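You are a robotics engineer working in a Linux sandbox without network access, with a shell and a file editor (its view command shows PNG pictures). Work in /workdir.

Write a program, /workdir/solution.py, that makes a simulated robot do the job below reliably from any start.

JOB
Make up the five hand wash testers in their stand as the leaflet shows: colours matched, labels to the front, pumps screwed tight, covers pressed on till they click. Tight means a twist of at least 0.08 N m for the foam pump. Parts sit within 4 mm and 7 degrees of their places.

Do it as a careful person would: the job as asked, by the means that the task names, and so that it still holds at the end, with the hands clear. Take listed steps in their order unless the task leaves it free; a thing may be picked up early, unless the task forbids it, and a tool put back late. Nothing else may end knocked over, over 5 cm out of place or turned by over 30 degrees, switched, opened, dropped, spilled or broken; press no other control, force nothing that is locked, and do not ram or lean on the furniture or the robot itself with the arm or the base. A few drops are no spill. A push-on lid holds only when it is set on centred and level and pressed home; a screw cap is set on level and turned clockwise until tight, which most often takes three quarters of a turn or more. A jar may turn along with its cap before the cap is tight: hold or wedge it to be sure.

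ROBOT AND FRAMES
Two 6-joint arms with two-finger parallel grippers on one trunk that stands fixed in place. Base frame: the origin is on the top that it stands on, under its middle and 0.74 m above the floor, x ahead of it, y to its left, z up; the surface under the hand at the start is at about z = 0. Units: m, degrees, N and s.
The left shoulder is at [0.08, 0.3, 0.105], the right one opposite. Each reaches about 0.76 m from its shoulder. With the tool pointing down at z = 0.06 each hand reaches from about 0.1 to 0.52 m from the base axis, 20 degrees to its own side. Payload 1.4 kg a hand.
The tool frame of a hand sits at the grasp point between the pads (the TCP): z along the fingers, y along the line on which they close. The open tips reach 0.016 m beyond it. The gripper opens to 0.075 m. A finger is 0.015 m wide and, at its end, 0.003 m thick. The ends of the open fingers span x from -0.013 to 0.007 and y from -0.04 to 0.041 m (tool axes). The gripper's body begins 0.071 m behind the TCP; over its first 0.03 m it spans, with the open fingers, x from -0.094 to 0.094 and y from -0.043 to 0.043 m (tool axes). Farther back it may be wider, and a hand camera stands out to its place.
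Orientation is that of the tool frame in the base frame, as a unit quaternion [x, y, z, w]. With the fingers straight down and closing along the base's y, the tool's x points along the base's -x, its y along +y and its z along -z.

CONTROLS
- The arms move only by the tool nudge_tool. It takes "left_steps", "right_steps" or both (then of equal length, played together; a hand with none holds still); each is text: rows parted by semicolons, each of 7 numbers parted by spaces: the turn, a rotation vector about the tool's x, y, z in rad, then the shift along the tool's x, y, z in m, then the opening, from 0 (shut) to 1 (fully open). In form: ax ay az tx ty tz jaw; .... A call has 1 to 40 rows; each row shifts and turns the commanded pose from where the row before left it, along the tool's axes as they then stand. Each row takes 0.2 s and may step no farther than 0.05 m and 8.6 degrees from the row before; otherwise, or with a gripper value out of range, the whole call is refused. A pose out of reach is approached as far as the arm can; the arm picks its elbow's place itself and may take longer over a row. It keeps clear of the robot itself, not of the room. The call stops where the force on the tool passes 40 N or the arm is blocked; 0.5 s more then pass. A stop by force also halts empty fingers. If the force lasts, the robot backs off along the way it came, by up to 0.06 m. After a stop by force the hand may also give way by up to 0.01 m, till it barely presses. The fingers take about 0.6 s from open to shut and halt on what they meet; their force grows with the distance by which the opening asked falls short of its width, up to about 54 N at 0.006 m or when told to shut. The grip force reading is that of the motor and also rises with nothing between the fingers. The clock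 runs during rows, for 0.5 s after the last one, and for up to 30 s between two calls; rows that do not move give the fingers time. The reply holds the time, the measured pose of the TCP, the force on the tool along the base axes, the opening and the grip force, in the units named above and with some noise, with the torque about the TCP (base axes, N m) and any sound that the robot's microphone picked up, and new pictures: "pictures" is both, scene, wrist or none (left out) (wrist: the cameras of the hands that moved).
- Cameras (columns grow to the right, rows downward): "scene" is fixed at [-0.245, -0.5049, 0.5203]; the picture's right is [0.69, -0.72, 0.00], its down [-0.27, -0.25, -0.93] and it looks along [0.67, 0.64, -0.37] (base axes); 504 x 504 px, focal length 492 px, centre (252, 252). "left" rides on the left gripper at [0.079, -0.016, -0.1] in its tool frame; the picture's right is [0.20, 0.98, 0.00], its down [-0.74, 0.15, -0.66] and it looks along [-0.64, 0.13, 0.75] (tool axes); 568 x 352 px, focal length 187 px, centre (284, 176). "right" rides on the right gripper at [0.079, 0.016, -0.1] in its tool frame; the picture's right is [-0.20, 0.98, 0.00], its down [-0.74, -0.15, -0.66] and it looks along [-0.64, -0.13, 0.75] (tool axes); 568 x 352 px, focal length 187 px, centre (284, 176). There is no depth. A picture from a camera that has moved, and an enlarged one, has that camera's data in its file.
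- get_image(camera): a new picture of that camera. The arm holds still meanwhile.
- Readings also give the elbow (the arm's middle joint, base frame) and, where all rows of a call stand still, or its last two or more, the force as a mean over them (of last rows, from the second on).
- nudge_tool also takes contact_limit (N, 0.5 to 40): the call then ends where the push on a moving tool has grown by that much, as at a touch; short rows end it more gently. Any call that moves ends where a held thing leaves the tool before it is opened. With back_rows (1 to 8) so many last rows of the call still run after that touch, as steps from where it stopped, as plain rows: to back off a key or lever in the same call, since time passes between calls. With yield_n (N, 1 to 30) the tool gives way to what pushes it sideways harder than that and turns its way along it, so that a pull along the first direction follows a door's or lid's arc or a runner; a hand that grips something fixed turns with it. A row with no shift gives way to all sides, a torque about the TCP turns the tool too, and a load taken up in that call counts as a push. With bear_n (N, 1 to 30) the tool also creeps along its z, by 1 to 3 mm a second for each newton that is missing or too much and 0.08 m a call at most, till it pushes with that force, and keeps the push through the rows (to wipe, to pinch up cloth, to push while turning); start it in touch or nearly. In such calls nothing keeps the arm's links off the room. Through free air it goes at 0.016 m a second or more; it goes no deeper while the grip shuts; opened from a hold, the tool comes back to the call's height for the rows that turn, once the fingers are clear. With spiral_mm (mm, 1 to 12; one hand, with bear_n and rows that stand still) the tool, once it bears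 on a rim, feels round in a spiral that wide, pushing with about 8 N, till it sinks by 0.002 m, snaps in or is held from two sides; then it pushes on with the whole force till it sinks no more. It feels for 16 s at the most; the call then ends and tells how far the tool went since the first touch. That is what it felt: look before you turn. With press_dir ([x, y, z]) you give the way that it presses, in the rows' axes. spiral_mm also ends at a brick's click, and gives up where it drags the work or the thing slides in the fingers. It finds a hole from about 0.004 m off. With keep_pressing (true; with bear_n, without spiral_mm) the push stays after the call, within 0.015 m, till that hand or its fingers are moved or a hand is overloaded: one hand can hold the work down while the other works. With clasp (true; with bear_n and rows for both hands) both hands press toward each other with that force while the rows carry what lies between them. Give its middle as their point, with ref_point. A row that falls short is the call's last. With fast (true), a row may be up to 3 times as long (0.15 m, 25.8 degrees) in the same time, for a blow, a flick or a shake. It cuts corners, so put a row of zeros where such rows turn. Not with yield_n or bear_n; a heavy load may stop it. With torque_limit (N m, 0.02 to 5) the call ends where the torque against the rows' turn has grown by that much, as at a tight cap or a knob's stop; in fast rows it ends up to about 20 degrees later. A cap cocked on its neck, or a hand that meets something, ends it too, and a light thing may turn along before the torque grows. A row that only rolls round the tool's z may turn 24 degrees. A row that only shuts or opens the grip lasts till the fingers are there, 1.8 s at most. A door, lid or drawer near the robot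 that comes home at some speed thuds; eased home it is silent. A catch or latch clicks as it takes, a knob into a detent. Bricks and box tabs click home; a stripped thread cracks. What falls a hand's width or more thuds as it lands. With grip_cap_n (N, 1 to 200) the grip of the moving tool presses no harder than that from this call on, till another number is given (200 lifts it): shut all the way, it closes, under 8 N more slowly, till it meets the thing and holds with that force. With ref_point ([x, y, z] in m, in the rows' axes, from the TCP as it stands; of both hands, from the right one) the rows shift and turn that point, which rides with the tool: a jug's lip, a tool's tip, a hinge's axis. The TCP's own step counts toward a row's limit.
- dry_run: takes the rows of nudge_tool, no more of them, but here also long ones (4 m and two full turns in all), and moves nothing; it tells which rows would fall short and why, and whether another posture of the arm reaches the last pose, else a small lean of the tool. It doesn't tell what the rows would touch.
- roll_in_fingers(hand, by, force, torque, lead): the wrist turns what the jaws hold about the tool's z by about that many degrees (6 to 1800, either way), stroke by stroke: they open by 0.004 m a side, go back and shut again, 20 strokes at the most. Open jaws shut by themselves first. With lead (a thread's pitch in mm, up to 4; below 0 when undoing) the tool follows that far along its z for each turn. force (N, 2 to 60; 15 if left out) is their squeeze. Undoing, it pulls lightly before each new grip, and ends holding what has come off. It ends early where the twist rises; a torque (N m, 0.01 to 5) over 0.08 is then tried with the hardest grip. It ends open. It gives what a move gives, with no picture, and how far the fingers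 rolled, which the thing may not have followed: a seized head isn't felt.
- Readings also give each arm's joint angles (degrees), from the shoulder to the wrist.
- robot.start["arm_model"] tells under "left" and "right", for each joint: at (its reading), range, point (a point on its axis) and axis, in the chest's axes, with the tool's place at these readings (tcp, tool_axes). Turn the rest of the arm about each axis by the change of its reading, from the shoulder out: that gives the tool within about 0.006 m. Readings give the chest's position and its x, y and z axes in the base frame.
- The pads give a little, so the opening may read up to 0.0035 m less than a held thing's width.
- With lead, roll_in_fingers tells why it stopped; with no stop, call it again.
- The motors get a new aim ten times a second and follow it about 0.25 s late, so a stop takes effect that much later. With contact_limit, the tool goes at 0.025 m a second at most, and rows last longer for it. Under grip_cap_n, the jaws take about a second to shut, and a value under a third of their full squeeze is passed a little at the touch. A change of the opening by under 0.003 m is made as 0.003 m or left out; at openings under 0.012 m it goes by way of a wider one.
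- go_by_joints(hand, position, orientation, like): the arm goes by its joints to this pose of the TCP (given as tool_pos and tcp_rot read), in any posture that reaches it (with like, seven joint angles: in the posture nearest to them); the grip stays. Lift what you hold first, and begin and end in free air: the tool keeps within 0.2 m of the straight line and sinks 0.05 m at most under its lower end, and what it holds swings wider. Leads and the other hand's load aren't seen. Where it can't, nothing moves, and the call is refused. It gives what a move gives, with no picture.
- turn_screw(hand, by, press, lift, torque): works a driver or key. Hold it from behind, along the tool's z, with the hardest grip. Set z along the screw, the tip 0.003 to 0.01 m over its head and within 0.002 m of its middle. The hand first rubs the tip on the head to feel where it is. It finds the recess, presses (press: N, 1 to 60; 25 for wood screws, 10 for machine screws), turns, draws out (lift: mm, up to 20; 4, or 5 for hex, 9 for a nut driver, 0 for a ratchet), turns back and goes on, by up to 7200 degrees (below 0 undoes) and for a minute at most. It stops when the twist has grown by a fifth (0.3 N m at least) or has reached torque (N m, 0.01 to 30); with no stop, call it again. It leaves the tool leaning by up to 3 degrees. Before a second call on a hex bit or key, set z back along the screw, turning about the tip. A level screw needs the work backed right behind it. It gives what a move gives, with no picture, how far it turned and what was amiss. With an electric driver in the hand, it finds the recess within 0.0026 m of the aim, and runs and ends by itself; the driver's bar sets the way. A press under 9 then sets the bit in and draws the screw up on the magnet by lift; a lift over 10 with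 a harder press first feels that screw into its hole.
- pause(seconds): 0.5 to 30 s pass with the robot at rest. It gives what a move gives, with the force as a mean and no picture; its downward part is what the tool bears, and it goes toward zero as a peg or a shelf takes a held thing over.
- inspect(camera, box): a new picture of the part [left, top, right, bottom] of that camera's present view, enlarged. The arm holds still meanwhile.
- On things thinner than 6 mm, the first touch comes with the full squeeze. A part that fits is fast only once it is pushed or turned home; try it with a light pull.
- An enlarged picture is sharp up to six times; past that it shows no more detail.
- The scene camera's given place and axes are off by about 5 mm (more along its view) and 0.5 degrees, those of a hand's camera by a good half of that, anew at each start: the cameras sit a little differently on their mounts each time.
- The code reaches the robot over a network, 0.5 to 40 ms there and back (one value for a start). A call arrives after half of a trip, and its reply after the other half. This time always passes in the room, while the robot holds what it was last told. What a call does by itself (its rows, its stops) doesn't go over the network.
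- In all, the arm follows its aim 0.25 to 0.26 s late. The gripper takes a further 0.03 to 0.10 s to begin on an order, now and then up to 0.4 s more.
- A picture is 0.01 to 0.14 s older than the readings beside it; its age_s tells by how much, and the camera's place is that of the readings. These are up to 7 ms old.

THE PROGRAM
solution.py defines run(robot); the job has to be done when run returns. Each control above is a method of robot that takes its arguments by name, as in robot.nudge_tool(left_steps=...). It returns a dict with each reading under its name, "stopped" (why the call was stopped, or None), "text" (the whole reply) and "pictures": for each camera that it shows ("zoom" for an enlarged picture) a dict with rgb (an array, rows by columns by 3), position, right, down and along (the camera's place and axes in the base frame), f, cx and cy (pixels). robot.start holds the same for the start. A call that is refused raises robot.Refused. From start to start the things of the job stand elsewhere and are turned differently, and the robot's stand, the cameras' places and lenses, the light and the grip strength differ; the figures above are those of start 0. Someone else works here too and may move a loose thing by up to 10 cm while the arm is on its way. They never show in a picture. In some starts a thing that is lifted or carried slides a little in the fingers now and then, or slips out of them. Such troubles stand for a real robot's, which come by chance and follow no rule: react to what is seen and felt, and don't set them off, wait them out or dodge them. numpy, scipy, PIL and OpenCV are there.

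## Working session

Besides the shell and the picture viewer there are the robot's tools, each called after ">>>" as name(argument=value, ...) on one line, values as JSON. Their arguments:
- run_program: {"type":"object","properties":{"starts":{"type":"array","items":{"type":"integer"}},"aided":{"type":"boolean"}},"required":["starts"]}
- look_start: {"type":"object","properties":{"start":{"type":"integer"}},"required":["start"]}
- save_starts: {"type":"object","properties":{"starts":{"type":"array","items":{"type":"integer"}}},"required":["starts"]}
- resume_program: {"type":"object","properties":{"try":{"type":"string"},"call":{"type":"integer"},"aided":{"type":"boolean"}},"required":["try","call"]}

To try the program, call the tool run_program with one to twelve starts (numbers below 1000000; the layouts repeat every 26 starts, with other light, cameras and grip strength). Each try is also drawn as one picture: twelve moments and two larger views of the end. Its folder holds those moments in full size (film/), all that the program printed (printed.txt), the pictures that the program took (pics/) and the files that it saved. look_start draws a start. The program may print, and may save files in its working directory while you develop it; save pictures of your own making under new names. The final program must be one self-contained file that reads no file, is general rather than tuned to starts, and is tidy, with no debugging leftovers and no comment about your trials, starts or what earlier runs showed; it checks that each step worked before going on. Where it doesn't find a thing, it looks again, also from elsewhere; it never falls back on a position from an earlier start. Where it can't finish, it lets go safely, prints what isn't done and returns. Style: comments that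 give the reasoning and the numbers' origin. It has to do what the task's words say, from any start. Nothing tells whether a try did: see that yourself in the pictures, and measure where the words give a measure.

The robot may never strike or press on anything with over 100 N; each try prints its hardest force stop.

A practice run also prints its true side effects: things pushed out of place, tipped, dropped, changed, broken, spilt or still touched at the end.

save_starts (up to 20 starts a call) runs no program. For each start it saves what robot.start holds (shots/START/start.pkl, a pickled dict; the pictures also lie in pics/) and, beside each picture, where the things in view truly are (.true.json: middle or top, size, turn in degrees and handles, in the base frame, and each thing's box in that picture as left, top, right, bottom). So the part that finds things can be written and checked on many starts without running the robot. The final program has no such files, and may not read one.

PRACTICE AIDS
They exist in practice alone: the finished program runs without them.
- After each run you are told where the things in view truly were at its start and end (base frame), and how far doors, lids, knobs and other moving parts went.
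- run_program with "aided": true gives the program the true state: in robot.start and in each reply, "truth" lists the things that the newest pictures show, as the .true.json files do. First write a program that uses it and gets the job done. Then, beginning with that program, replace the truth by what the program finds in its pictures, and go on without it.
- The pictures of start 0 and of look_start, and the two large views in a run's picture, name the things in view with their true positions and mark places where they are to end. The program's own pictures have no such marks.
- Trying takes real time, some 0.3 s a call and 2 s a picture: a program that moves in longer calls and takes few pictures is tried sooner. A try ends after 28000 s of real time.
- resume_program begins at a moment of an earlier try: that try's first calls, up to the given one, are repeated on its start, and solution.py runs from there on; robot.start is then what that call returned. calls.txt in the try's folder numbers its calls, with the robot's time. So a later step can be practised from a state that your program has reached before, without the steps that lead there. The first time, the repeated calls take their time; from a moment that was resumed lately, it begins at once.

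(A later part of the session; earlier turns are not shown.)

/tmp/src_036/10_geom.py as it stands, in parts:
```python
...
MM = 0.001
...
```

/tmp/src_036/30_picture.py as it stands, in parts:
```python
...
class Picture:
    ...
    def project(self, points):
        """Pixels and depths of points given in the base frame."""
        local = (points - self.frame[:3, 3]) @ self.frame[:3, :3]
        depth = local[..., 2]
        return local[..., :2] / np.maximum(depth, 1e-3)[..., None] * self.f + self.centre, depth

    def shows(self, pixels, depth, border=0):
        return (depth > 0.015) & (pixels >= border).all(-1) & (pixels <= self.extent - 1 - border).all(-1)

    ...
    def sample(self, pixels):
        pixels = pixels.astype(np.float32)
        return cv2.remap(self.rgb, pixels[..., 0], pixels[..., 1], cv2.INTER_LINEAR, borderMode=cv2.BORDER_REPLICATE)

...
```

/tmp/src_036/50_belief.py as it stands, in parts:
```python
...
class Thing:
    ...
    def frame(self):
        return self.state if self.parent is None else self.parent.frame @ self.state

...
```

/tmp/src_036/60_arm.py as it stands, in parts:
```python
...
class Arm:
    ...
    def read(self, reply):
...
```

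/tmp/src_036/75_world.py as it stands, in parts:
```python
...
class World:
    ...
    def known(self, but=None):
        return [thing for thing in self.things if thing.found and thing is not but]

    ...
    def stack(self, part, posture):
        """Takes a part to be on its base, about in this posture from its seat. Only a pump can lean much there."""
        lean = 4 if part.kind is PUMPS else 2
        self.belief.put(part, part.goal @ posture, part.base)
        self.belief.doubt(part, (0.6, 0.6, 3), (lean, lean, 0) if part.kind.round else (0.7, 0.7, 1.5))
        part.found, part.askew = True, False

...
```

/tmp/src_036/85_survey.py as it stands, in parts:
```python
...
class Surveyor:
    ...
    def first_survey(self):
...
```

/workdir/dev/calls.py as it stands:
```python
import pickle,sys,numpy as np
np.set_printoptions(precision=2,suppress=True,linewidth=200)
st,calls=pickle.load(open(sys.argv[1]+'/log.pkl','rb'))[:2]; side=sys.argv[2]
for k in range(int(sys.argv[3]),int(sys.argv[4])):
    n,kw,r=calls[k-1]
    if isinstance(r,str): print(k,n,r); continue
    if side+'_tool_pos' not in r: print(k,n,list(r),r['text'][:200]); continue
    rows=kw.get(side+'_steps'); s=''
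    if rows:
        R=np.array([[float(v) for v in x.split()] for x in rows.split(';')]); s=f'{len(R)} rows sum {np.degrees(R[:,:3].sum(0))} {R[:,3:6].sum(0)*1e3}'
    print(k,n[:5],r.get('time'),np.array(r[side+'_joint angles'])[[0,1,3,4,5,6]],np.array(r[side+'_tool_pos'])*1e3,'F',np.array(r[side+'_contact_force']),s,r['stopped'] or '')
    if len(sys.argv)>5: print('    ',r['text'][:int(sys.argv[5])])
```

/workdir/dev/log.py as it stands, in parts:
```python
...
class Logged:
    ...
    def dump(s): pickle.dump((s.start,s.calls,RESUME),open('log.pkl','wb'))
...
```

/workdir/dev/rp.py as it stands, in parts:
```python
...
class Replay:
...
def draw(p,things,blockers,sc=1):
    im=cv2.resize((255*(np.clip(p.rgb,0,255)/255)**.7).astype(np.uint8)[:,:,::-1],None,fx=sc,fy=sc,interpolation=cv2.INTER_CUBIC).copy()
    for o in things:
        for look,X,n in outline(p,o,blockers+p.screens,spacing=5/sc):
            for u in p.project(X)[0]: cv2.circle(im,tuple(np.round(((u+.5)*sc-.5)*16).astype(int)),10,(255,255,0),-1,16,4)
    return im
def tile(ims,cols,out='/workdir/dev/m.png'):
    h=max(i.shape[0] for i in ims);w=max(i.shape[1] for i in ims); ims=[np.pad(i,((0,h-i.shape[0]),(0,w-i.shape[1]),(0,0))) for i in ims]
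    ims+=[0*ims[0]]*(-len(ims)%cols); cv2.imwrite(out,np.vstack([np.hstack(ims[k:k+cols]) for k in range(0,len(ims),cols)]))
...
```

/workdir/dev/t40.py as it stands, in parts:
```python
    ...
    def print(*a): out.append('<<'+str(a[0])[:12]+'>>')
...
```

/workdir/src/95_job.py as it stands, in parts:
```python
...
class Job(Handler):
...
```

```bash
cd /workdir && cat src/85_survey.py src/90_handle.py
```

```text
# ---------------------------------------------------------------- looking round

# Left hand's x, y, z, heading and tilt; mirrored for the right. They lie above all the parts. The first four
# see the whole top between them, and turn the wrist enough to tell its joints' offsets apart.
LOOKOUTS = [(0.24, 0.24, 0.23, 0, 0), (0.35, 0.27, 0.3, -120, -30), (0.3, 0.03, 0.28, 40, -30), (0.2, 0.03, 0.3, 0, -20),
            (0.38, 0.3, 0.22, 0, 20), (0.27, 0.3, 0.25, 100, 0), (0.36, 0.08, 0.24, -90, -10), (0.3, 0.2, 0.28, -150, -10)]
PARKED = (0.21, 0.30, 0.30, 0, 40)


class Surveyor:
    """Moves the arms about to find the things."""

    def __init__(self, robot):
        self.world = World(robot)
        self.planner = Planner(self.world)
        self.belief, self.arms = self.world.belief, self.world.arms
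        self.parked = {arm: arm.eased(own_side(arm, *PARKED)) for arm in self.arms}
        self.lookouts = [(arm, arm.eased(own_side(arm, *view))) for view in LOOKOUTS for arm in self.arms]

    def shift(self, arm, choices):
        """Takes an arm round the other one to the first of these readings that it can get to."""
        for q in choices:
            way = [] if np.array_equal(q, arm.q) else self.planner.route(arm, q, arm.partner.body)
            if way:
                arm.rehearse(way)
                arm.follow(way)
            if way is not None:
                return bool(way)
        raise Trouble(f"the {arm.side} arm can't get out of the way")

    def park(self, arm):
        self.shift(arm, [self.parked[arm]])

    def travel(self, arm, path, part=None, frame=None):
        """Takes an arm to the first of the readings, with the other one clear of them all and watching the part."""
        way = self.planner.route(arm, path[0]) if arm.chain.room(np.array(path)).min() > 0 else None
        if way is None:
            raise Trouble(f"the {arm.side} arm has no clear way")
        if self.shift(arm.partner, self.planner.perches(arm, way + list(path), part, frame)) and part:
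            self.look(arm.partner)
        arm.rehearse(way + list(path))
        arm.follow(way)

    def view_from(self, arm, q):
        """A picture from a lookout, or from where the arm has got to if its way there fails."""
        try:
            self.travel(arm, [q])
        except Trouble as trouble:
            print(trouble)
        return self.world.shoot(arm)

    def look(self, arm, wanted=None):
        """Corrects the belief by a hand's whole picture, which also shows whether things have been moved,
        and by the other cameras' close views of a part that it is after."""
        world = self.world
        world.allow_for_touches(wanted)
        pictures = [world.shoot(arm)]
        if wanted:
            pictures += world.close_views([arm.partner, None], grown(wanted, 15 * MM))
        world.follow_up(pictures, world.fit(*pictures), wanted)
        world.read_faces(*pictures)

    def close_ups(self, arm, part):
        """Enlarged pictures of a part and of where it may get to. One camera judges distance badly, so all three are used."""
        self.world.allow_for_touches()
        near_goal = size(gap(part.frame, part.goal)[:3]) < 0.1
        frames = [part.frame, part.goal if near_goal else shifted(part.frame, -UP * SLIDE)]
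        return self.world.close_views([arm, arm.partner, None], np.vstack([place(T, part.shape.corners) for T in frames]))

    def examine(self, arm, part):
        """Corrects the belief by close views of a part, and tells how much of its outline they show."""
        pictures = self.close_ups(arm, part)
        if not pictures:
            return 0.0
        share = self.fit_in_hand(arm, pictures) if part is arm.held else share_met(self.world.fit(*pictures)[part])
        self.world.read_faces(*pictures)
        return share

    def fit_in_hand(self, arm, pictures):
        """A held part can slide along the pads and swing between them: it has, if that fits clearly better."""
        part, belief = arm.held, self.belief

        def trials():
            yield part.state, 0.5, 1.0
            if best[0] < 0.6:
                yield part.state, 4, 0.85
            if best[0] < 0.5:
                for frame in likeliest(part, arm.frame @ slid(part.state), pictures, self.world.known(part), 4):
                    yield inverse(arm.frame) @ frame, 4, 0.8

        saved, best = belief.save(), (-1, None)
        for part.state, amount, discount in trials():
            belief.doubt(part, np.array([1, 0.2, 1]) * amount, np.array([0.4, 1.6, 0.4]) * amount, arm.frame @ pose(PAD))
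            best = max(best, (discount * share_met(self.world.fit(*pictures)[part]), belief.save()), key=FIRST)
            belief.restore(saved)
        belief.restore(best[1])
        return best[0]

    def seen_on_base(self, arm, part, height, least):
        """Whether close views show a part on its base, about this high over its seat. If not, it is lost."""
        world, level = self.world, pose(UP * height)
        world.stack(part, level)
        pictures = self.close_ups(arm, part)
        saved, best = self.belief.save(), (-1, None)
        for posture in [level, *COCKED] if part.kind is PUMPS and height > THREAD / 2 else [level]:
            if best[0] < 0.65:
                world.stack(part, posture)
                best = max(best, (share_met(world.fit(*pictures)[part]), self.belief.save()), key=FIRST)
                self.belief.restore(saved)
        if best[0] > least:
            self.belief.restore(best[1])
            world.read_faces(*pictures)
        else:
            world.lose(part)
        return part.found

    def first_survey(self):
        world = self.world
        first = world.robot.start["pictures"]
        pictures = [world.develop(first["scene"])]
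        for arm in self.arms:
            # The fingers' outline tells where the camera sits on the hand.
            pictures.append(world.develop(first[arm.side], arm))
            self.belief.fit(pictures[-1:], arm.fingers, [])
        for arm in self.arms:
            arm.follow([arm.eased(shifted(arm.frame, (-0.02, 0, 0.09))), self.parked[arm]])
        for arm in self.arms:
            pictures += [self.view_from(arm, q) for each, q in self.lookouts[:8] if each is arm]
            # The right arm stays at its last lookout, where it hides least from the scene camera.
            if arm.side == "left":
                self.park(arm)
        pictures.append(world.shoot())
        world.find_stand(pictures[:1] + pictures[3:])
        for arm, q in self.lookouts[8:]:
            if not world.stand.found:
                pictures.append(self.view_from(arm, q))
                world.find_stand(pictures[-1:])
        if not world.stand.found:
            raise Trouble("the stand is not to be seen")
        # What is plain to see comes first, so that a doubtful match can't take another part's paint.
        for least, ways in ((0.6, 1), (0.55, 2), (0.4, 2), (None, None)):
            stills = []
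            for picture in pictures:
                world.recall(picture)
                world.fit(picture)
                world.read_faces(picture)
                stills.append(picture.still())
            world.count_pockets(stills)
            for part in world.parts:
                if least and not part.found:
                    world.find(part, stills, least, ways)
            if least and not world.rack.found:
                world.find_rack(stills)
            self.planner.fence_in(stills)
        return stills

    def look_round(self):
        """Looks from one place after another until no part is missing and each standing bottle's front is known."""
        world, stills = self.world, []

        def open_questions():
            return [part for part in world.parts if not part.sought
                    and (not part.found or (part.kind is BOTTLES and part.upright and part.facing < 1.5))]

        if not open_questions():
            return
        near = open_questions()[0].frame[:3, 3]
        views = sorted(self.lookouts, key=lambda view: size(view[0].forward(view[1])[:2, 3] - near[:2]))
        for arm, q in [(None, None)] + [(arm, None) for arm in self.arms] + views:
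            picture = world.shoot(arm) if q is None else self.view_from(arm, q)
            world.follow_up([picture], world.fit(picture), None)
            world.read_faces(picture)
            stills.append(picture.still())
            # The fewer the pictures, the better a match has to be.
            for part in open_questions():
                if not part.found and len(stills) > 2:
                    self.search(arm, part, stills, max(0.7 - 0.025 * len(stills), 0.4))
            if not open_questions():
                return
        for part in open_questions():
            part.sought = True

    def search(self, arm, part, stills, least):
        """Looks for a missing part in the pictures. One that was lost over its seat may well have fallen into it."""
        if part.moves and size(gap(part.frame, part.goal)[:2]) < 0.05:
            if any(self.seen_on_base(arm, part, part.kind.gates[-1, 0] * share, least) for share in (0.8, 0.2)):
                return
        self.world.find(part, stills, least, 3 if len(stills) > 4 else 2)
        self.world.read_faces(*stills)
# ---------------------------------------------------------------- taking and putting

class Handler(Surveyor):
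    """Carries parts about, and looks before and after each step."""

    def __init__(self, robot):
        super().__init__(robot)
        self.attempt = None

    def approach(self, arm, part, frame, start, work):
        """Brings the hand to the pose `start`, from where it will work at other poses on a part at this frame."""
        self.attempt = part, (arm, work[-1])
        first = arm.eased(start, 2 * DEG)
        if first is None:
            raise Trouble(f"the {arm.side} arm can't get to the {part.name}")
        self.travel(arm, [first, *arm.solve(np.array(work))], part, frame)

    def shun_attempt(self):
        """Has the planner try something else than what has just gone wrong."""
        if self.attempt:
            part, how = self.attempt
            part.shunned.append(how)
        self.attempt = None

    def take(self, part, carry):
        arm, part.origin = carry.arm, part.frame
        arm.opening, planned = min(carry.width + SPARE_OPENING, FULL_OPENING), part.frame @ carry.grasp
        self.approach(arm, part, part.frame, backed(planned, APPROACH), [planned])
        for distance in (APPROACH / 3, 0):
            self.look(arm, part)
            change = gap(planned, part.frame @ carry.grasp)
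            if not part.found or size(change[:3]) > 6 * MM or size(change[3:]) > 8 * DEG:
                self.attempt = None
                raise Trouble(f"the {part.name} is not as it was")
            arm.line(backed(part.frame @ carry.grasp, distance), 0.5)
        self.look(arm)
        arm.settle(part.frame @ carry.grasp, 1.5 * MM, PAD)
        rise, opening = self.planner.rise(part, part.frame), arm.opening
        arm.jaws(0, part.kind.squeeze)
        if arm.empty or abs(arm.width - carry.width) > 4 * MM:
            arm.jaws(opening)
            self.world.lose(part)
            raise Trouble(f"the fingers did not close on the {part.name}")
        self.belief.attach(part, arm)
        arm.held, arm.sounds = part, ""
        self.belief.doubt(part, (0.7, 1.5, 0.3), (1, 1, 3), arm.frame @ pose(PAD))
        arm.retreat(UP * (rise + HOVER), 0.4)
        self.examine(arm, part)

    def hold_at(self, arm, frame, height):
        """The hand's pose that has the held part at a height over the frame."""
        return shifted(frame @ inverse(arm.held.state), UP * height)

    def deliver(self, arm, tries=4):
        """Takes the held part to its seat, or to a stopover on the way there; failing that, back."""
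        part = arm.held
        for left in range(tries, -1, -1):
            home, frame = self.planner.destination(arm, onward=left > 0)
            spin, rise, in_hand = inverse(part.goal) @ frame, self.planner.rise(part, frame), part.state
            above = [self.hold_at(arm, frame, rise + more) for more in np.linspace(SLIDE, 0, 3) + HOVER]
            start = next((T for T in above if arm.chain.room(arm.solve(T)) > 2 * DEG), above[-1])
            self.approach(arm, part, frame, start, [self.hold_at(arm, frame, 0)])
            self.look(arm)
            seen = self.examine(arm, part) > 0.2
            if left and (self.has_slid(part, in_hand) or (home and not seen)):
                continue
            if not home:
                return self.put_down(arm, frame, rise)
            if all(self.pass_gate(arm, spin, *gate) for gate in part.kind.gates):
                part.fast = "snap" in arm.sounds
                self.let_go(arm, part.base)
                return self.measure(arm, part, min(part.state[2, 3] - part.seat[2, 3], part.kind.gates[-1, 0]))
            self.shun_attempt()
            arm.retreat(UP * (rise + HOVER - gap(part.goal, part.frame)[2]), 0.3)
            self.examine(arm, part)

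    def has_slid(self, part, before):
        """Whether the part has moved so far in the hand that the plan for it no longer holds."""
        change = gap(pose(PAD), part.state @ inverse(before) @ pose(PAD))
        return size(change[:3]) > 4 * MM or size(change[3:]) > 5 * DEG

    def put_down(self, arm, frame, rise):
        part = arm.held
        arm.settle(self.hold_at(arm, frame, rise), 2.5 * MM)
        arm.line(self.hold_at(arm, frame, 0), 0.3, free=False)
        self.let_go(arm, None)
        part.askew &= np.allclose(frame[:, 3], part.origin[:, 3])
        self.world.lay(part, frame, 2, 4)
        self.look(arm, part)

    def pass_gate(self, arm, spin, height, tolerance, caught):
        """Lines the held part up at a height over its seat. False if it is caught higher up."""
        part, in_hand = arm.held, arm.held.state
        for attempt in range(6):
            arm.line(self.hold_at(arm, part.goal @ spin, height), 0.25, free=height == part.kind.gates[0, 0])
            seen = self.examine(arm, part) > 0.2
            miss = gap(part.goal @ spin, part.frame)
            if miss[2] > caught or self.has_slid(part, in_hand) or not (seen or height < part.kind.gates[0, 0]):
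                return False
            # The joints move in jerks of a millimetre or so: what is nearly good will do after some tries.
            if size(miss[:2]) + 0.02 * size(miss[3:]) < tolerance + attempt * 0.25 * MM:
                return True
        return size(miss[:2]) < tolerance + 2 * MM

    def let_go(self, arm, parent):
        part, arm.held = arm.held, None
        self.belief.attach(part, parent)
        arm.jaws(min(arm.width + SPARE_OPENING, FULL_OPENING))
        arm.back_off(APPROACH)

    def measure(self, arm, part, guess):
        """How high a part stands over its seat."""
        if not self.seen_on_base(arm, part, guess, 0.25):
            raise Trouble(f"the {part.name} is not in its place")
        return gap(part.goal, part.frame)[2]
```

```bash
cd /workdir && cat dev/m7.py dev/tr.sh dev/r2.py dev/full.py; W=200 bash dev/tr.sh 037_start104 "blocked" 3 | head -40
```

```text
def MAIN(J):
    J.first_survey(); W=J.world; rng=np.random.default_rng(int(W.robot.start['pictures']['scene']['rgb'].sum())); robot=W.robot; keep=[]
    for n in range(2):
      for c in W.covers:
        try:
            for a in J.arms: J.recover(a)
            J.look_round()
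            if not c.found: continue
            tk=J.planner.costs(c,c.frame[None])[0]
            if np.isinf(tk.min()): print('no hold',c.name); continue
            a,s,g=np.unravel_index(tk.argmin(),tk.shape); arm=J.arms[a]
            T=c.frame; J.take(c,Carry(tk.min(),arm,c.kind.spins[s]@c.kind.grasps[g],c.kind.widths[g]))
            if n==0:
                arm.retreat(UP*rng.uniform(.04,.12)); arm.opening=.07; arm.held=None; arm.retreat(np.r_[rng.normal(size=2)*.02,.02],1); arm.jaws(.07); W.lose(c); c.moves+=1
            else: J.put_down(arm,T,.01)
        except Trouble as e: print(e)
    J.finish()
# dev/tr.sh RUN pattern [after]: compact trace lines
grep -A${3:-0} -E "$2" /workdir/runs/$1/trace.txt | grep -v "tile\|leaflet\|^--" | sed -E 's/true-est/t-e/; s/ +/ /g; s/the commanded pose.*//' | cut -c1-${W:-170}
# replay a run through the current src + dev file; keeps pictures with overlays
exec(open('/workdir/dev/rp.py').read())
import traceback
exec(open('/workdir/dev/log.py').read()); Logged=lambda r:r
for f in sys.argv[2].split(','):
    if f=='own': f=sys.argv[1]+'/solution.py'
    exec(compile(open(f).read(),f,'exec'))
Logged=lambda r:r
R=Replay(sys.argv[1]); R.dump=R.checkpoint=R.save=lambda *a:None; RESUME=R.resumed; R.base=int(RESUME.split('/ck')[-1][:-4]) if RESUME else 0; R.n=lambda:R.k+R.base; R.resume=lambda p:load_checkpoint(p,R)
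if 'CK' in os.environ: RESUME=sys.argv[1]+'/ck'+os.environ['CK']+'.pkl'; R.k=int(os.environ['CK'])-R.base
class Calls:
    def __len__(s): return R.k
    def __getitem__(s,i): return CALLS[i]
SHOTS=[]; SC=int(os.environ.get("SC",1))
_fit=World.fit
def fit(self,*ps):
    r=_fit(self,*ps); globals()['W']=self
    for i,p in enumerate(ps):
        k=R.n()-len(ps)+1+i
        if not WANT or k in WANT: SHOTS.append((k,draw(p,self.known(),self.known(),SC))); PICS[k]=p
    return r
PICS={}; WANT=[int(v) for v in os.environ.get('WANT','').split()]
_shoot=World.shoot
def shoot(*a):
    if WANT and R.n()>=max(WANT): raise End()
    return _shoot(*a)
World.shoot=shoot
World.fit=fit
try: run(R)
except End: print('end of log')
except Exception as e:
    traceback.print_exc(limit=-2); tb=e.__traceback__
    while tb.tb_next: tb=tb.tb_next
    L=tb.tb_frame.f_locals
def show(ks=None,cols=3,w=None):
    d=dict(SHOTS); tile([d[k] if w is None else cv2.resize(d[k],None,fx=w/d[k].shape[0],fy=w/d[k].shape[0],interpolation=cv2.INTER_AREA) for k in ks or sorted(d)],cols)
if len(sys.argv)>3: exec(sys.argv[3])
import traceback
NM={'bottle':'tester bottle','pump':'foam pump','cover':'pump cover'}
def instrument(robot,trace):
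    def note(*a): trace.append(f'{robot.t:5.0f}s c{robot.n()} '+' '.join(map(str,a)))
    def tr(part):
        T=[t for t in (robot.truth or []) if t['name']==NM[part.kind.name]]
        if not T: return ''
        c=place(part.frame,part.shape.middle); t=min(T,key=lambda t:size(np.array(t['centre'])-c)); return f"true-est {mm(t['centre']-c)} z{t['centre'][2]} yaw{t['yaw']} tilt{t['tilt']}"
    def wrap_(cls,name,before=None,after=None):
        f=getattr(cls,name)
        def g(s,*a,**k):
            if before: before(s,*a,**k)
            try: r=f(s,*a,**k)
            except Trouble as e:
                robot.why=str(e)
                if not hasattr(e,'told') and 'torque' not in str(e): e.told=1; note('!!',name,e)
                raise
            except Exception as e:
                if not hasattr(e,'told'): e.told=1; note('!!BUG',name,traceback.format_exc(limit=-3)); print('BUG')
                raise
            if after: after(s,r,*a,**k)
            return r
        setattr(cls,name,g)
    def tilt(T): return round(math.degrees(math.acos(min(1,-T[2,2]))))
    wrap_(Job,'advance',before=lambda s,parts: robot.checkpoint(s))
    wrap_(Handler,'take',lambda s,p,c: note('TAKE',p.name,c.arm.side,f'cost {c.cost:.1f} w {c.width/MM:.0f} tilt {tilt(p.frame@c.grasp)} lean {lean_of(p.frame)/DEG:.0f} facing {p.facing:.1f}',mm(p.frame[:3,3]),tr(p)),
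          lambda s,r,p,c: note('  held',mm(c.arm.width),'share',robot.share,mmdeg(gap(pose(PAD),p.state@c.grasp@pose(PAD))),tr(p)))
    wrap_(Planner,'destination',after=lambda s,r,arm,*c,**k: note('  to','home' if r[0] else ('stopover',mm(r[1][:3,3]),round(lean_of(r[1])/DEG)),'tilt',tilt(r[1]@inverse(arm.held.state))))
    def gate0(s,arm,*a): robot.mark=robot.n()
    wrap_(Handler,'pass_gate',gate0,lambda s,r,arm,spin,h,*tol: note('  gate',mm(h),'OK' if r else 'CAUGHT','n',(robot.n()-robot.mark)//4,mmdeg(gap(arm.held.goal@spin,arm.held.frame)),tr(arm.held)))
    wrap_(Handler,'measure',after=lambda s,r,arm,p,g: note('  measure',p.name,r if r is None else mm(r),'lean',round(lean_of(p.frame)/DEG),'share',round(share_met(robot.sup[p]),2),'twist',getattr(robot,'twist',None),tr(p)))
    wrap_(Job,'stroke',after=lambda s,r,arm,*a: robot.why and note('    stop:',robot.why[:110]),before=lambda s,*a: setattr(robot,'why',''))
    wrap_(Job,'screw',lambda s,p: note('SCREW',p.name),lambda s,r,p: note('  fast',p.fast))
    wrap_(Job,'press',lambda s,p: note('PRESS',p.name),lambda s,r,p: note('  fast',p.fast,'force',robot.peak))
    def lr0(s): robot.lr=(robot.n(),[p.name for p in s.world.things if not p.found],[(p.colour,round(p.facing,1)) for p in s.world.bottles if p.facing<1.5],[p for p in s.world.parts if not p.found])
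    wrap_(Surveyor,'look_round',lr0,lambda s,r: robot.n()>robot.lr[0] and note('LOOKED ROUND from',*robot.lr[:3],[(p.name,p.found,mm(p.frame[:3,3]),round(lean_of(p.frame)/DEG),tr(p)) for p in robot.lr[3]]))
    robot.share=0
    def fit1(s,r,*p): robot.sup=r
    wrap_(World,'fit',after=fit1)
    def ex0(s,arm,p): robot.st=p.state
    def ex1(s,r,arm,p):
        robot.share=round(float(r),2); g=gap(robot.st@pose(p.kind.grip),p.state@pose(p.kind.grip))
        if p is arm.held and (size(g[:3])>2.5*MM or size(g[3:])>4*DEG or r<.35): note('    slid',mmdeg(g),'share',robot.share,tr(p))
    wrap_(Surveyor,'examine',ex0,ex1)
    wrap_(World,'relocate',after=lambda s,r,t,share,*a: note('  RELOCATE',t.name,round(share,2),r))
    wrap_(Surveyor,'seen_on_base',after=lambda s,r,arm,p,*a: r or note('  NOT ON BASE',p.name,tr(p)))
    wrap_(Surveyor,'shift',after=lambda s,r,arm,c: r and note('   shift',arm.side,mm(arm.frame[:3,3])))
    wrap_(Job,'first_survey',after=lambda s,r: note('SURVEY',[t.name for t in s.world.things if not t.found],'wall',mm(s.planner.fixed[-1].shape.low[1]),'cpu %.0f'%time.process_time()))
    wrap_(Job,'finish',after=lambda s,r: note('END',[p.name for p in s.world.parts if not s.done(p)]))
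    wrap_(Job,'work',after=None); wrap_(Job,'recover'); wrap_(Job,'work_through')
    seen=[]
    def shot(s,r,*a):
        hands=[arm.frame[:3,3] for arm in s.arms]
        for t in robot.truth or []:
            c=np.array(t['centre']); old=[x for x in seen if x[0]==t['name']]
            if min([size(x[1]-c) for x in old]+[1])>.004:
                seen.append((t['name'],c))
                if t['name'] in list(NM.values())+['tester stand','pump holder'] and (t['name']!='foam pump' or abs(c[2]-.081)>.003) and old and robot.n()>22 and min(size(h-c) for h in hands)>.075 and not (RESUME and len(robot.calls)<12): note('  TRUE NEW',t['name'],mm(c),t['yaw'],t.get('tilt'))
    wrap_(World,'shoot',after=shot)
    def fu0(s,pic,sup,w): robot.was={p:(p.found,p.frame) for p in s.parts}
    def fu1(s,r,pic,sup,w):
        for p,(f,T) in robot.was.items():
            if f!=p.found or size(gap(T,p.frame)[:3])>2*MM: note('  MOVED',p.name,p.found,mmdeg(gap(T,p.frame)),sup.get(p),tr(p))
    wrap_(World,'follow_up',fu0,fu1)
    wrap_(World,'turn_about',lambda s,t: robot.n()>24 and t.facing>.3 and note('  FLIP',t.name,t.facing))
    def sent(s,r,aims,**k):
        if s.opening==0: robot.twist=s.reading('ft_torque')[2]
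        if s.opening==0 and not s.held and s.reading('contact_force')[2]>3: robot.peak=s.reading('contact_force')[2]
        h=[l for l in s.reply['text'].splitlines() if l.startswith('heard')]
        if h: note('  ',h)
    robot.peak=0; wrap_(Arm,'send',after=sent)
    robot.moves=[]
    def f0(s,path,pace=1.0,free=True,**k): robot.f=(s.side,s.q.copy(),np.array(path[-1]),s.sag.copy(),free,pace,bool(s.held))
    wrap_(Arm,'follow',f0,lambda s,r,*a,**k: robot.moves.append(robot.f+(s.q.copy(),)))
    return note
def MAIN(J):
    if not RESUME: J.first_survey()
    J.work(); J.finish()
def run(robot):
    robot=Logged(robot); trace=[]; note=instrument(robot,trace); t0=time.process_time(); w0=time.time()
    try:
        if RESUME:
            J=robot.resume(RESUME)
            J.__dict__.setdefault('parked',{a:a.eased(own_side(a,*PARKED)) for a in J.arms}); J.__dict__.setdefault('lookouts',[(a,a.eased(own_side(a,*v))) for v in LOOKOUTS[:4] for a in J.arms])
            for p in J.world.parts: p.__dict__={**vars(Part(p.kind,p.colour,p.base)),**p.__dict__}
        else: J=Job(robot)
        MAIN(J)
    except Exception:
        trace.append(traceback.format_exc()); print(traceback.format_exc(limit=-2)[-500:])
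    finally:
        robot.dump(); robot.save('trace.txt','\n'.join(trace).encode()+b'\n'); robot.save('moves.pkl',pickle.dumps(robot.moves)); robot.trace=trace; print('cpu %.0f wall %.0f'%(time.process_time()-t0,time.time()-w0))
 177s c139 !! send the left arm stopped: stopped in row 16 (left hand): the arm was blocked (forearm on something outside); 
 177s c139 TAKE pink cover left cost 0.0 w 31 tilt 0 lean 0 facing 0.0 [379.6, 316.7, -0.0] t-e [0.4, 1.3, -0.1] z0.017 yaw91.0 tilt0
 179s c141 shift right [380.2, -30.1, 269.8]
 196s c161 held 30.0 share 0.79 0.6 0.8 0.6 / 0.5 -0.5 -1.8 t-e [-0.2, 1.4, -16.7] z0.017 yaw91.0 tilt0
 253s c216 !! send the left arm stopped: stopped in row 3 (left hand): the arm was blocked; 
 255s c218 !! send the left arm stopped: stopped in row 4 (left hand): the arm was blocked; 
 258s c220 TAKE orange cover left cost 0.0 w 31 tilt 0 lean 0 facing 0.0 [349.6, 492.6, -0.4] t-e [-0.7, -0.6, 0.3] z0.017 yaw-128.0 tilt0
 260s c222 shift right [180.6, -31.3, 268.3]
 263s c225 !! send the left arm stopped: stopped in row 9 (left hand): the arm was blocked; 
 267s c227 shift right [203.2, -304.1, 311.7]
 271s c230 shift left [205.8, 299.2, 304.6]
 271s c230 END ['pink bottle', 'yellow bottle', 'green bottle', 'blue bottle', 'orange bottle', 'pink cover', 'yellow cover', 'green cover', 'blue cover', 'orange cover', 'pink pump', 'yellow pump', '
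```

```bash
cd /workdir && cat dev/log.py; ls runs/037_start104 | head -30
```

```text
import pickle,time
RESUME=None
class Logged:
    """practice only: records every call"""
    def __init__(s,robot):
        s.r=robot; s.start=robot.start; s.Refused=robot.Refused; s.calls=[]; s.truth=robot.start.get('truth'); s.t=0
    def __getattr__(s,name):
        def call(**kw):
            if name=='nudge_tool': kw.setdefault('pictures','none')
            try: r=getattr(s.r,name)(**kw)
            except s.Refused as e: s.calls.append((name,kw,str(e))); raise
            s.t=r.get('time',s.t)
            if r.get('truth'): s.truth=r['truth']
            q=dict(r); q['pictures']={c:{k:v for k,v in p.items() if k!='rgb'} for c,p in r.get('pictures',{}).items()}
            s.calls.append((name,kw,q)); return r
        return call
    def dump(s): pickle.dump((s.start,s.calls,RESUME),open('log.pkl','wb'))
    def checkpoint(s,S):
        G={id(v):k for k,v in globals().items() if isinstance(v,(type,Shape,Kind,Thing))}
        class P(pickle.Pickler):
            def persistent_id(_,o): return 'robot' if o is s else G.get(id(o))
        with open(f'ck{len(s.calls)+s.base}.pkl','wb') as f: fs=S.__dict__.pop('first_survey',None); P(f).dump(S)
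    base=0
    def n(s): return len(s.calls)+s.base
    def save(s,name,data): open(name,"wb").write(data)
    def resume(s,path):
        s.base=int(path.split('/ck')[-1][:-4]); return load_checkpoint(path,s)
def load_checkpoint(path,robot):
    class U(pickle.Unpickler):
        def persistent_load(_,k): return robot if k=='robot' else globals()[k]
    S=U(open(path,'rb')).load()
    for a in S.arms:
        if not hasattr(a,'knuckles'):
            shoulder,elbow,wrist,hinge=a.chain.points[1:5]; crest=elbow+.06*unit(np.cross(np.cross(wrist-elbow,UP),wrist-elbow)); motor=hinge+.04*unit((hinge-wrist)@a.chain.axes[4]*a.chain.axes[4])
            a.knuckles=[(1,(shoulder+2*elbow)/3,.045),(2,elbow,.045),(3,hinge,.045),(3,motor,.035)]+[(2,p,.04) for p in np.linspace(crest,wrist,5)]
    return S
def mm(v,k=MM): return np.round(np.array(v,float)/k,1).tolist()
def mmdeg(g): return ' '.join(f'{v/MM:.1f}' for v in g[:3])+' / '+' '.join(f'{v/DEG:.1f}' for v in g[3:])
calls.txt
film
film.png
log.pkl
moves.pkl
pics
printed.txt
solution.py
trace.txt
```

```bash
cd /workdir && W=200 bash dev/tr.sh 037_start104 "." | head -70; python3 dev/calls.py runs/037_start104 left 134 141; grep -n "^13[6-9]\|^21[4-8]\|^22[4-5]" runs/037_start104/calls.txt | cut -c1-200
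```

```text
 26s c18 shift left [208.4, 298.5, 299.3]
 42s c31 SURVEY [] wall 625.0 cpu 27
 42s c31 TAKE pink cover left cost 0.0 w 31 tilt 0 lean 0 facing 0.0 [380.7, 317.1, 0.5] t-e [0.3, 0.9, -0.6] z0.017 yaw85.0 tilt0
 72s c33 shift right [277.3, -29.1, 272.3]
 87s c52 held 29.5 share 0.81 0.8 0.4 -0.1 / -0.3 -0.6 -2.5 t-e [0.0, 0.6, -0.2] z0.035 yaw91.0 tilt0
 92s c54 ['heard: thud']
 93s c58 LOOKED ROUND from 55 ['pink cover'] [] [('pink cover', True, [379.6, 317.2, 0.0], 0, 't-e [0.4, 0.9, -0.1] z0.017 yaw91.0 tilt0')]
 93s c58 TAKE yellow cover left cost 0.1 w 31 tilt 10 lean 0 facing 0.0 [429.2, 263.0, 0.1] t-e [-0.1, 1.0, -0.2] z0.017 yaw111.0 tilt0
 96s c60 shift right [179.3, -29.8, 273.3]
 114s c78 held 30.0 share 0.73 -0.7 -0.0 1.2 / -0.1 0.6 0.6 t-e [-0.5, 0.5, 0.2] z0.034 yaw110.0 tilt0
 118s c80 ['heard: thud']
 124s c87 LOOKED ROUND from 81 ['yellow cover'] [] [('yellow cover', True, [431.0, 263.0, -0.0], 0, 't-e [0.0, 1.0, -0.1] z0.017 yaw110.0 tilt0')]
 124s c87 TAKE green cover left cost 0.0 w 31 tilt 0 lean 0 facing 0.0 [395.6, 422.0, -0.4] t-e [0.4, 0.0, 0.3] z0.017 yaw76.0 tilt0
 138s c103 held 29.8 share 0.74 -0.4 0.4 0.3 / 0.4 -0.2 -0.0 t-e [0.3, -1.0, 0.6] z0.037 yaw77.0 tilt0
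 143s c107 TRUE NEW pump cover [400.0, 422.0, 17.0] 77.0 0
 143s c109 LOOKED ROUND from 106 ['green cover'] [] [('green cover', True, [400.0, 422.9, -0.1], 0, 't-e [-0.0, -0.9, -0.0] z0.017 yaw77.0 tilt0')]
 143s c109 TAKE blue cover left cost 0.5 w 31 tilt 20 lean 0 facing 0.0 [415.4, 142.9, 0.0] t-e [0.6, 2.1, -0.1] z0.017 yaw96.0 tilt0
 147s c111 shift right [181.6, -168.6, 273.9]
 164s c128 held 29.5 share 0.73 -0.4 0.7 1.2 / -0.1 0.3 -0.4 t-e [0.9, 1.3, -0.3] z0.033 yaw97.0 tilt0
 169s c134 LOOKED ROUND from 131 ['blue cover'] [] [('blue cover', True, [348.8, 184.8, -0.1], 0, 't-e [65.2, -39.8, 74.0] z0.091 yaw97.0 tilt1')]
 169s c134 TAKE orange cover left cost 0.0 w 31 tilt 0 lean 0 facing 0.0 [349.2, 492.5, -0.4] t-e [-0.2, -0.5, 0.3] z0.017 yaw-128.0 tilt0
 173s c136 shift right [180.8, -30.3, 265.7]
 177s c139 !! send the left arm stopped: stopped in row 16 (left hand): the arm was blocked (forearm on something outside); 
 177s c139 TAKE pink cover left cost 0.0 w 31 tilt 0 lean 0 facing 0.0 [379.6, 316.7, -0.0] t-e [0.4, 1.3, -0.1] z0.017 yaw91.0 tilt0
 179s c141 shift right [380.2, -30.1, 269.8]
 196s c161 held 30.0 share 0.79 0.6 0.8 0.6 / 0.5 -0.5 -1.8 t-e [-0.2, 1.4, -16.7] z0.017 yaw91.0 tilt0
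 203s c168 TAKE yellow cover left cost 0.1 w 31 tilt 10 lean 0 facing 0.0 [430.6, 262.9, -0.3] t-e [0.4, 1.1, 0.2] z0.017 yaw110.0 tilt0
 207s c170 shift right [180.7, -31.3, 268.6]
 223s c185 held 30.3 share 0.84 -0.2 0.1 -0.0 / -0.1 0.6 -0.1 t-e [1.8, 0.5, -15.9] z0.017 yaw110.0 tilt0
 230s c191 TAKE green cover left cost 0.1 w 31 tilt 10 lean 0 facing 0.0 [399.5, 421.9, -0.1] t-e [0.4, 0.0, 0.0] z0.017 yaw77.0 tilt0
 232s c193 shift right [281.9, -30.1, 269.9]
 246s c211 held 30.3 share 0.7 -0.1 0.4 -0.7 / -0.4 -0.6 -0.8 t-e [1.1, -1.3, -16.7] z0.017 yaw77.0 tilt0
 253s c216 !! send the left arm stopped: stopped in row 3 (left hand): the arm was blocked; 
 255s c218 !! send the left arm stopped: stopped in row 4 (left hand): the arm was blocked; 
 258s c220 TAKE orange cover left cost 0.0 w 31 tilt 0 lean 0 facing 0.0 [349.6, 492.6, -0.4] t-e [-0.7, -0.6, 0.3] z0.017 yaw-128.0 tilt0
 260s c222 shift right [180.6, -31.3, 268.3]
 263s c225 !! send the left arm stopped: stopped in row 9 (left hand): the arm was blocked; 
 267s c227 shift right [203.2, -304.1, 311.7]
 271s c230 shift left [205.8, 299.2, 304.6]
 271s c230 END ['pink bottle', 'yellow bottle', 'green bottle', 'blue bottle', 'orange bottle', 'pink cover', 'yellow cover', 'green cover', 'blue cover', 'orange cover', 'pink pump', 'yellow pump', '
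134 get_image ['stopped', 'text', 'taken', 'truth', 'pictures'] taken
135 dry_run ['stopped', 'text', 'every row is in reach', 'truth', 'pictures'] every row is in reach
136 nudge 172.7 [ 17.4  19.8  81.   72.1  72.6 -61.5] [410.1 177.3 121.3] F [ 2.1 -0.5  0.3]  
137 get_image ['stopped', 'text', 'taken', 'truth', 'pictures'] taken
138 dry_run ['stopped', 'text', 'every row is in reach', 'truth', 'pictures'] every row is in reach
139 nudge 176.6 [-28.4  24.   74.3  81.   89.6 -16.1] [353.2 470.8 129.5] F [ 0.5 -0.3 -0.3] 18 rows sum [-15.41  15.67 -94.02] [177.72 159.75 -20.67] stopped in row 16 (left hand): the arm was blocked (forearm on something outside); the commanded pose is now the measured one
140 dry_run ['stopped', 'text', 'every row is in reach', 'truth', 'pictures'] every row is in reach
136:136 172.7 s nudge_tool
137:137 172.7 s get_image
138:138 172.9 s dry_run
139:139 176.6 s nudge_tool
214:214 250.3 s nudge_tool
215:215 252.1 s nudge_tool
216:216 253.1 s nudge_tool
217:217 253.8 s go_by_joints
218:218 255.1 s nudge_tool
224:224 260.4 s dry_run
225:225 262.8 s nudge_tool
```

View /workdir/runs/037_start104/film.png

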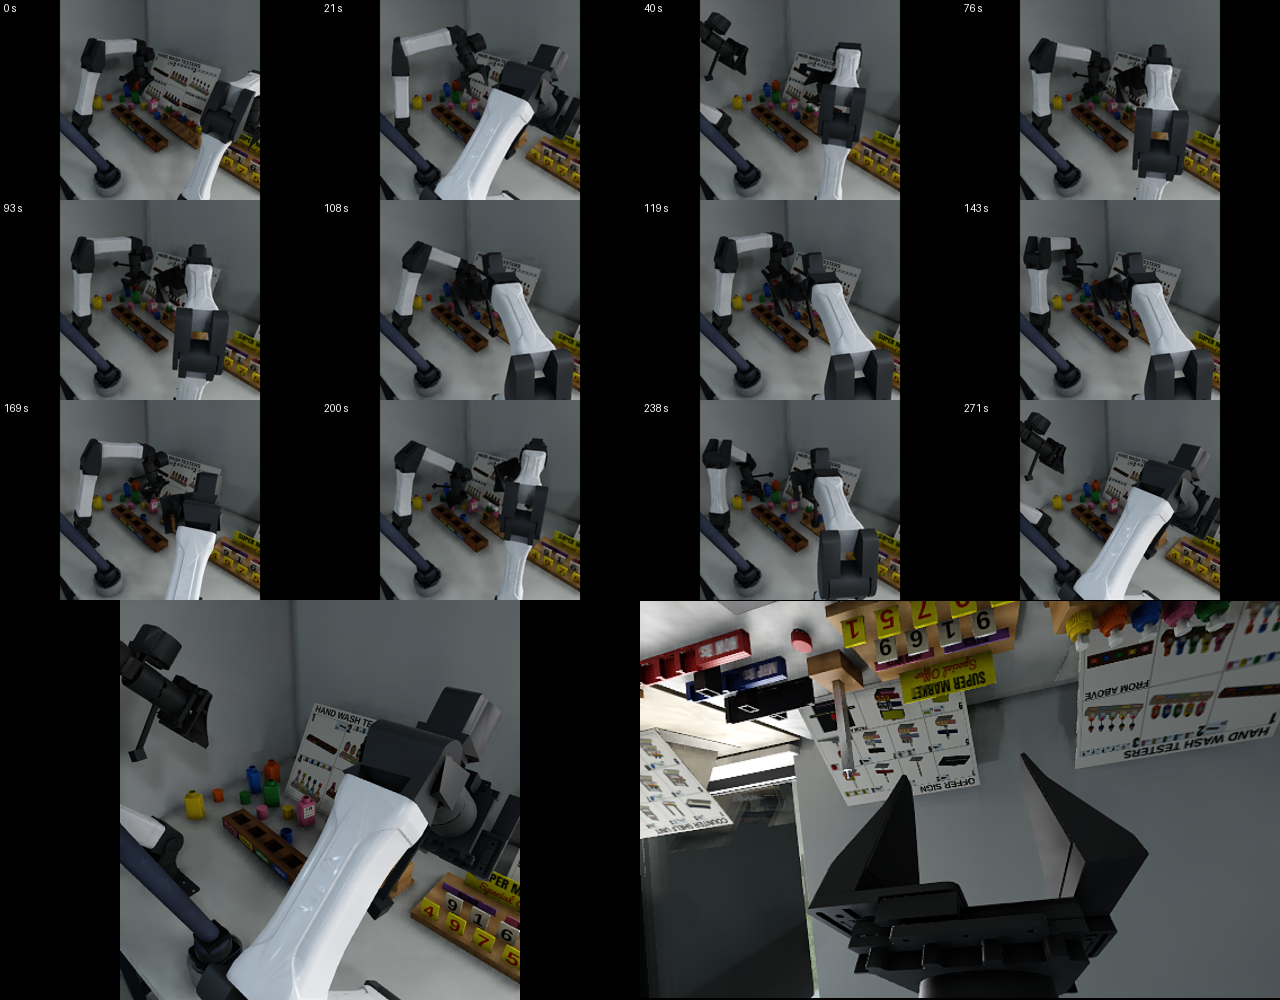

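```bash
cd /workdir && grep -h "SURVEY" runs/03[2-7]*/trace.txt | cut -c1-60 | tr '\n' ';'; echo; cat dev/rp.py | head -60; ls dev
```

```text
   42s c31 SURVEY [] wall 546.6 cpu 50;   42s c31 SURVEY [] wall 547.3 cpu 33;   42s c31 SURVEY [] wall 549.5 cpu 37;   42s c31 SURVEY [] wall 446.1 cpu 53;   42s c31 SURVEY [] wall 448.7 cpu 57;   42s c31 SURVEY [] wall 448.5 cpu 36;   41s c31 SURVEY [] wall 448.0 cpu 35;   42s c31 SURVEY [] wall 447.1 cpu 38;   42s c31 SURVEY [] wall 443.8 cpu 37;   42s c31 SURVEY [] wall 445.8 cpu 47;   42s c31 SURVEY [] wall 448.3 cpu 39;   42s c31 SURVEY [] wall 448.7 cpu 38;   42s c31 SURVEY [] wall 447.0 cpu 53;   42s c31 SURVEY [] wall 496.4 cpu 37;   42s c31 SURVEY [] wall 446.5 cpu 52;   42s c31 SURVEY [] wall 450.3 cpu 36;   43s c31 SURVEY [] wall 496.5 cpu 51;   42s c31 SURVEY [] wall 448.1 cpu 38;   42s c31 SURVEY [] wall 551.3 cpu 45;   42s c31 SURVEY [] wall 625.0 cpu 27;   42s c31 SURVEY [] wall 445.9 cpu 36;   42s c31 SURVEY [] wall 451.3 cpu 28;   43s c31 SURVEY [] wall 444.8 cpu 24;
# offline replay helpers
import pickle,sys,glob,time,os
os.environ["OPENBLAS_NUM_THREADS"]="1"
for f in sorted(glob.glob('/workdir/src/*.py')): exec(compile(open(f).read(),f,'exec'))
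np.set_printoptions(precision=2,suppress=True,linewidth=170)
class End(BaseException): pass
class Replay:
    class Refused(Exception): pass
    def __init__(s,d):
        s.d=d; s.start,s.calls,s.resumed=(pickle.load(open(d+'/log.pkl','rb'))+(None,))[:3]; s.k=0; F=iter(sorted((f for f in glob.glob(d+'/pics/*.png') if '/000_' not in f),key=lambda f:int(f.split('/')[-1].split('_')[0])))
        s.files={k+1:{c:next(F,None) for c in sorted(r['pictures'])} for k,(n,kw,r) in enumerate(s.calls) if not isinstance(r,str)}; s.truth=s.start.get('truth'); s.t=0
    def __getattr__(s,name):
        def call(**kw):
            if name=='dry_run' and (s.k>=len(s.calls) or s.calls[s.k][0]!=name): return {'every row is in reach':True}
            while s.k<len(s.calls) and s.calls[s.k][0]!=name: print('   (skip',s.k+1,s.calls[s.k][0],'wanted',name,')'); s.k+=1
            if s.k>=len(s.calls): raise End()
            n,k0,r=s.calls[s.k]; s.k+=1
            if isinstance(r,str): raise s.Refused(r)
            r=dict(r); s.t=r.get('time',s.t); s.truth=r.get('truth') or s.truth
            r['pictures']={c:dict(p,rgb=cv2.imdecode(p['rgb'],1) if 'rgb' in p else cv2.imread(s.files[s.k][c])[:,:,::-1]) for c,p in r['pictures'].items()}
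            return r
        return call
def draw(p,things,blockers,sc=1):
    im=cv2.resize((255*(np.clip(p.rgb,0,255)/255)**.7).astype(np.uint8)[:,:,::-1],None,fx=sc,fy=sc,interpolation=cv2.INTER_CUBIC).copy()
    for o in things:
        for look,X,n in outline(p,o,blockers+p.screens,spacing=5/sc):
            for u in p.project(X)[0]: cv2.circle(im,tuple(np.round(((u+.5)*sc-.5)*16).astype(int)),10,(255,255,0),-1,16,4)
    return im
def tile(ims,cols,out='/workdir/dev/m.png'):
    h=max(i.shape[0] for i in ims);w=max(i.shape[1] for i in ims); ims=[np.pad(i,((0,h-i.shape[0]),(0,w-i.shape[1]),(0,0))) for i in ims]
    ims+=[0*ims[0]]*(-len(ims)%cols); cv2.imwrite(out,np.vstack([np.hstack(ims[k:k+cols]) for k in range(0,len(ims),cols)]))
NAMES={'bottle':'tester bottle','pump':'foam pump','cover':'pump cover','stand':'tester stand'}
def compare(W,truth):
    # errors after the best planar alignment
    rows=[]
    for t in W.known():
        nm=NAMES.get(t.name.split()[-1]); c=place(t.frame,t.shape.middle); T=[x for x in truth if x['name']==nm]
        if T: x=min(T,key=lambda x:size(x['centre']-c)); rows.append((t,c,np.array(x['centre']),x))
    if len(rows)<3: return 'too few'
    A=np.array([r[1] for r in rows]);B=np.array([r[2] for r in rows]); w=np.ones(len(A))
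    for it in range(6):
        x=np.linalg.lstsq(np.vstack([np.c_[w,0*w,-A[:,1]*w],np.c_[0*w,w,A[:,0]*w]]),np.r_[(B-A)[:,0]*w,(B-A)[:,1]*w],rcond=None)[0]
        e=B-A-np.c_[x[0]-x[2]*A[:,1],x[1]+x[2]*A[:,0],0*w]; d=np.linalg.norm(e,axis=1)/MM; w=1/(1+(d/3)**2)
    bad=[f'{r[0].name}:{dd:.0f}mm' for r,dd in zip(rows,d) if dd>4]
    bad+=[f'{r[0].name}:yaw{wrap(yaw_of(r[0].frame)+x[2]-r[3]["yaw"]*DEG)/DEG:.0f}' for r in rows if r[0].shape in(BOTTLE,STAND) and abs(wrap(yaw_of(r[0].frame)+x[2]-r[3]['yaw']*DEG))>4*DEG]
    return f'gauge {x[0]/MM:.0f},{x[1]/MM:.0f},{x[2]/DEG:.1f} median {np.median(d):.1f} bad {bad} missing {[t.name for t in W.things if not t.found]}'
ba.py
build.py
calls.py
col.py
col_0.pkl
col_13.pkl
col_15.pkl
col_22.pkl
col_23.pkl
col_25.pkl
col_6.pkl
crop.py
crop2.py
ed.py
follow.py
full.py
kin.py
lay.py
log.py
m.png
m2.png
m2.py
m3.py
m4.py
m5.py
m6.py
m7.py
meas.py
mm.py
mont.py
mv.py
mv2.py
mv3.py
p1.py
pf.py
pl.sh
plan1.py
plan2.py
r1.py
r2.py
res_1.npy
res_15.npy
res_2.npy
res_4.npy
rp.py
stop.py
sv.py
t1.pkl
t1.py
t10.py
t11.py
t12.py
t13.pkl
t13.py
t14.py
t15.py
t16.py
t17.py
t18.py
t19.py
t2.pkl
t2.py
t20.py
t21.py
t22.py
t23.py
t24.py
t25.py
t26.py
t27.py
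t28.py
t3.py
t30.py
t31.py
t32.py
t33.py
t34.py
t35.py
t36.py
t37.py
t38.py
t39.py
t4.py
t40.py
t41.py
t5.py
t6.py
t7.py
t8.py
t9.py
tr.sh
tw.py
x0.py
x1.py
x10.py
x2.py
x3.py
x4.py
x5.py
x6.py
x7.py
x8.py
x9.py
```

```bash
cd /workdir && cat > dev/t42.py <<'EOF'
# wall seam scores of a run's survey
exec(open('/workdir/dev/rp.py').read())
def seam_scores(pictures,nearest):
    across, along = np.arange(nearest, 0.62, MM), np.arange(0.12, 0.6, 4 * MM)
    spots = np.stack(np.broadcast_arrays(along, across[:, None], 0.0), -1); out=[]
    for picture in pictures:
        pixels, depth = picture.project(np.array([spots + (0, aside * MM, 0) for aside in (-9, 0, 9)]))
        before, on, beyond = (np.log(picture.sample(each).mean(2) + 6) for each in pixels)
        out.append((np.clip(np.minimum(before, beyond) - on, 0, 0.2) * picture.shows(pixels, depth).all(0)).mean(1))
    return across,np.array(out)
for d in sys.argv[1:]:
    R=Replay('runs/'+d); J=Job(R); st=J.first_survey()
    near=max(t.frame[1,3] for t in J.world.known())
    a,s=seam_scores(st,near); k=s.sum(0).argmax(); print(d,'near',round(near,3),'best',round(a[k],3),round(s.sum(0)[k],3),'median',round(np.median(s.sum(0)),3),s[:,k])
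    pickle.dump([(p.rgb,p.frame,p.f,p.centre) for p in st]+[near],open(f'/tmp/st_{d}.pkl','wb'))
    if len(sys.argv)==2: tile([draw(p,[],[]) for p in st[1:8]]+[cv2.resize(draw(st[-1],[],[]),(352,352))],3)
EOF
python3 dev/t42.py 037_start104
```

```text
037_start104 near 0.493 best 0.542 0.197 median 0.03 [0.02 0.04 0.   0.05 0.05 0.   0.   0.   0.   0.02 0.01 0.01]
```

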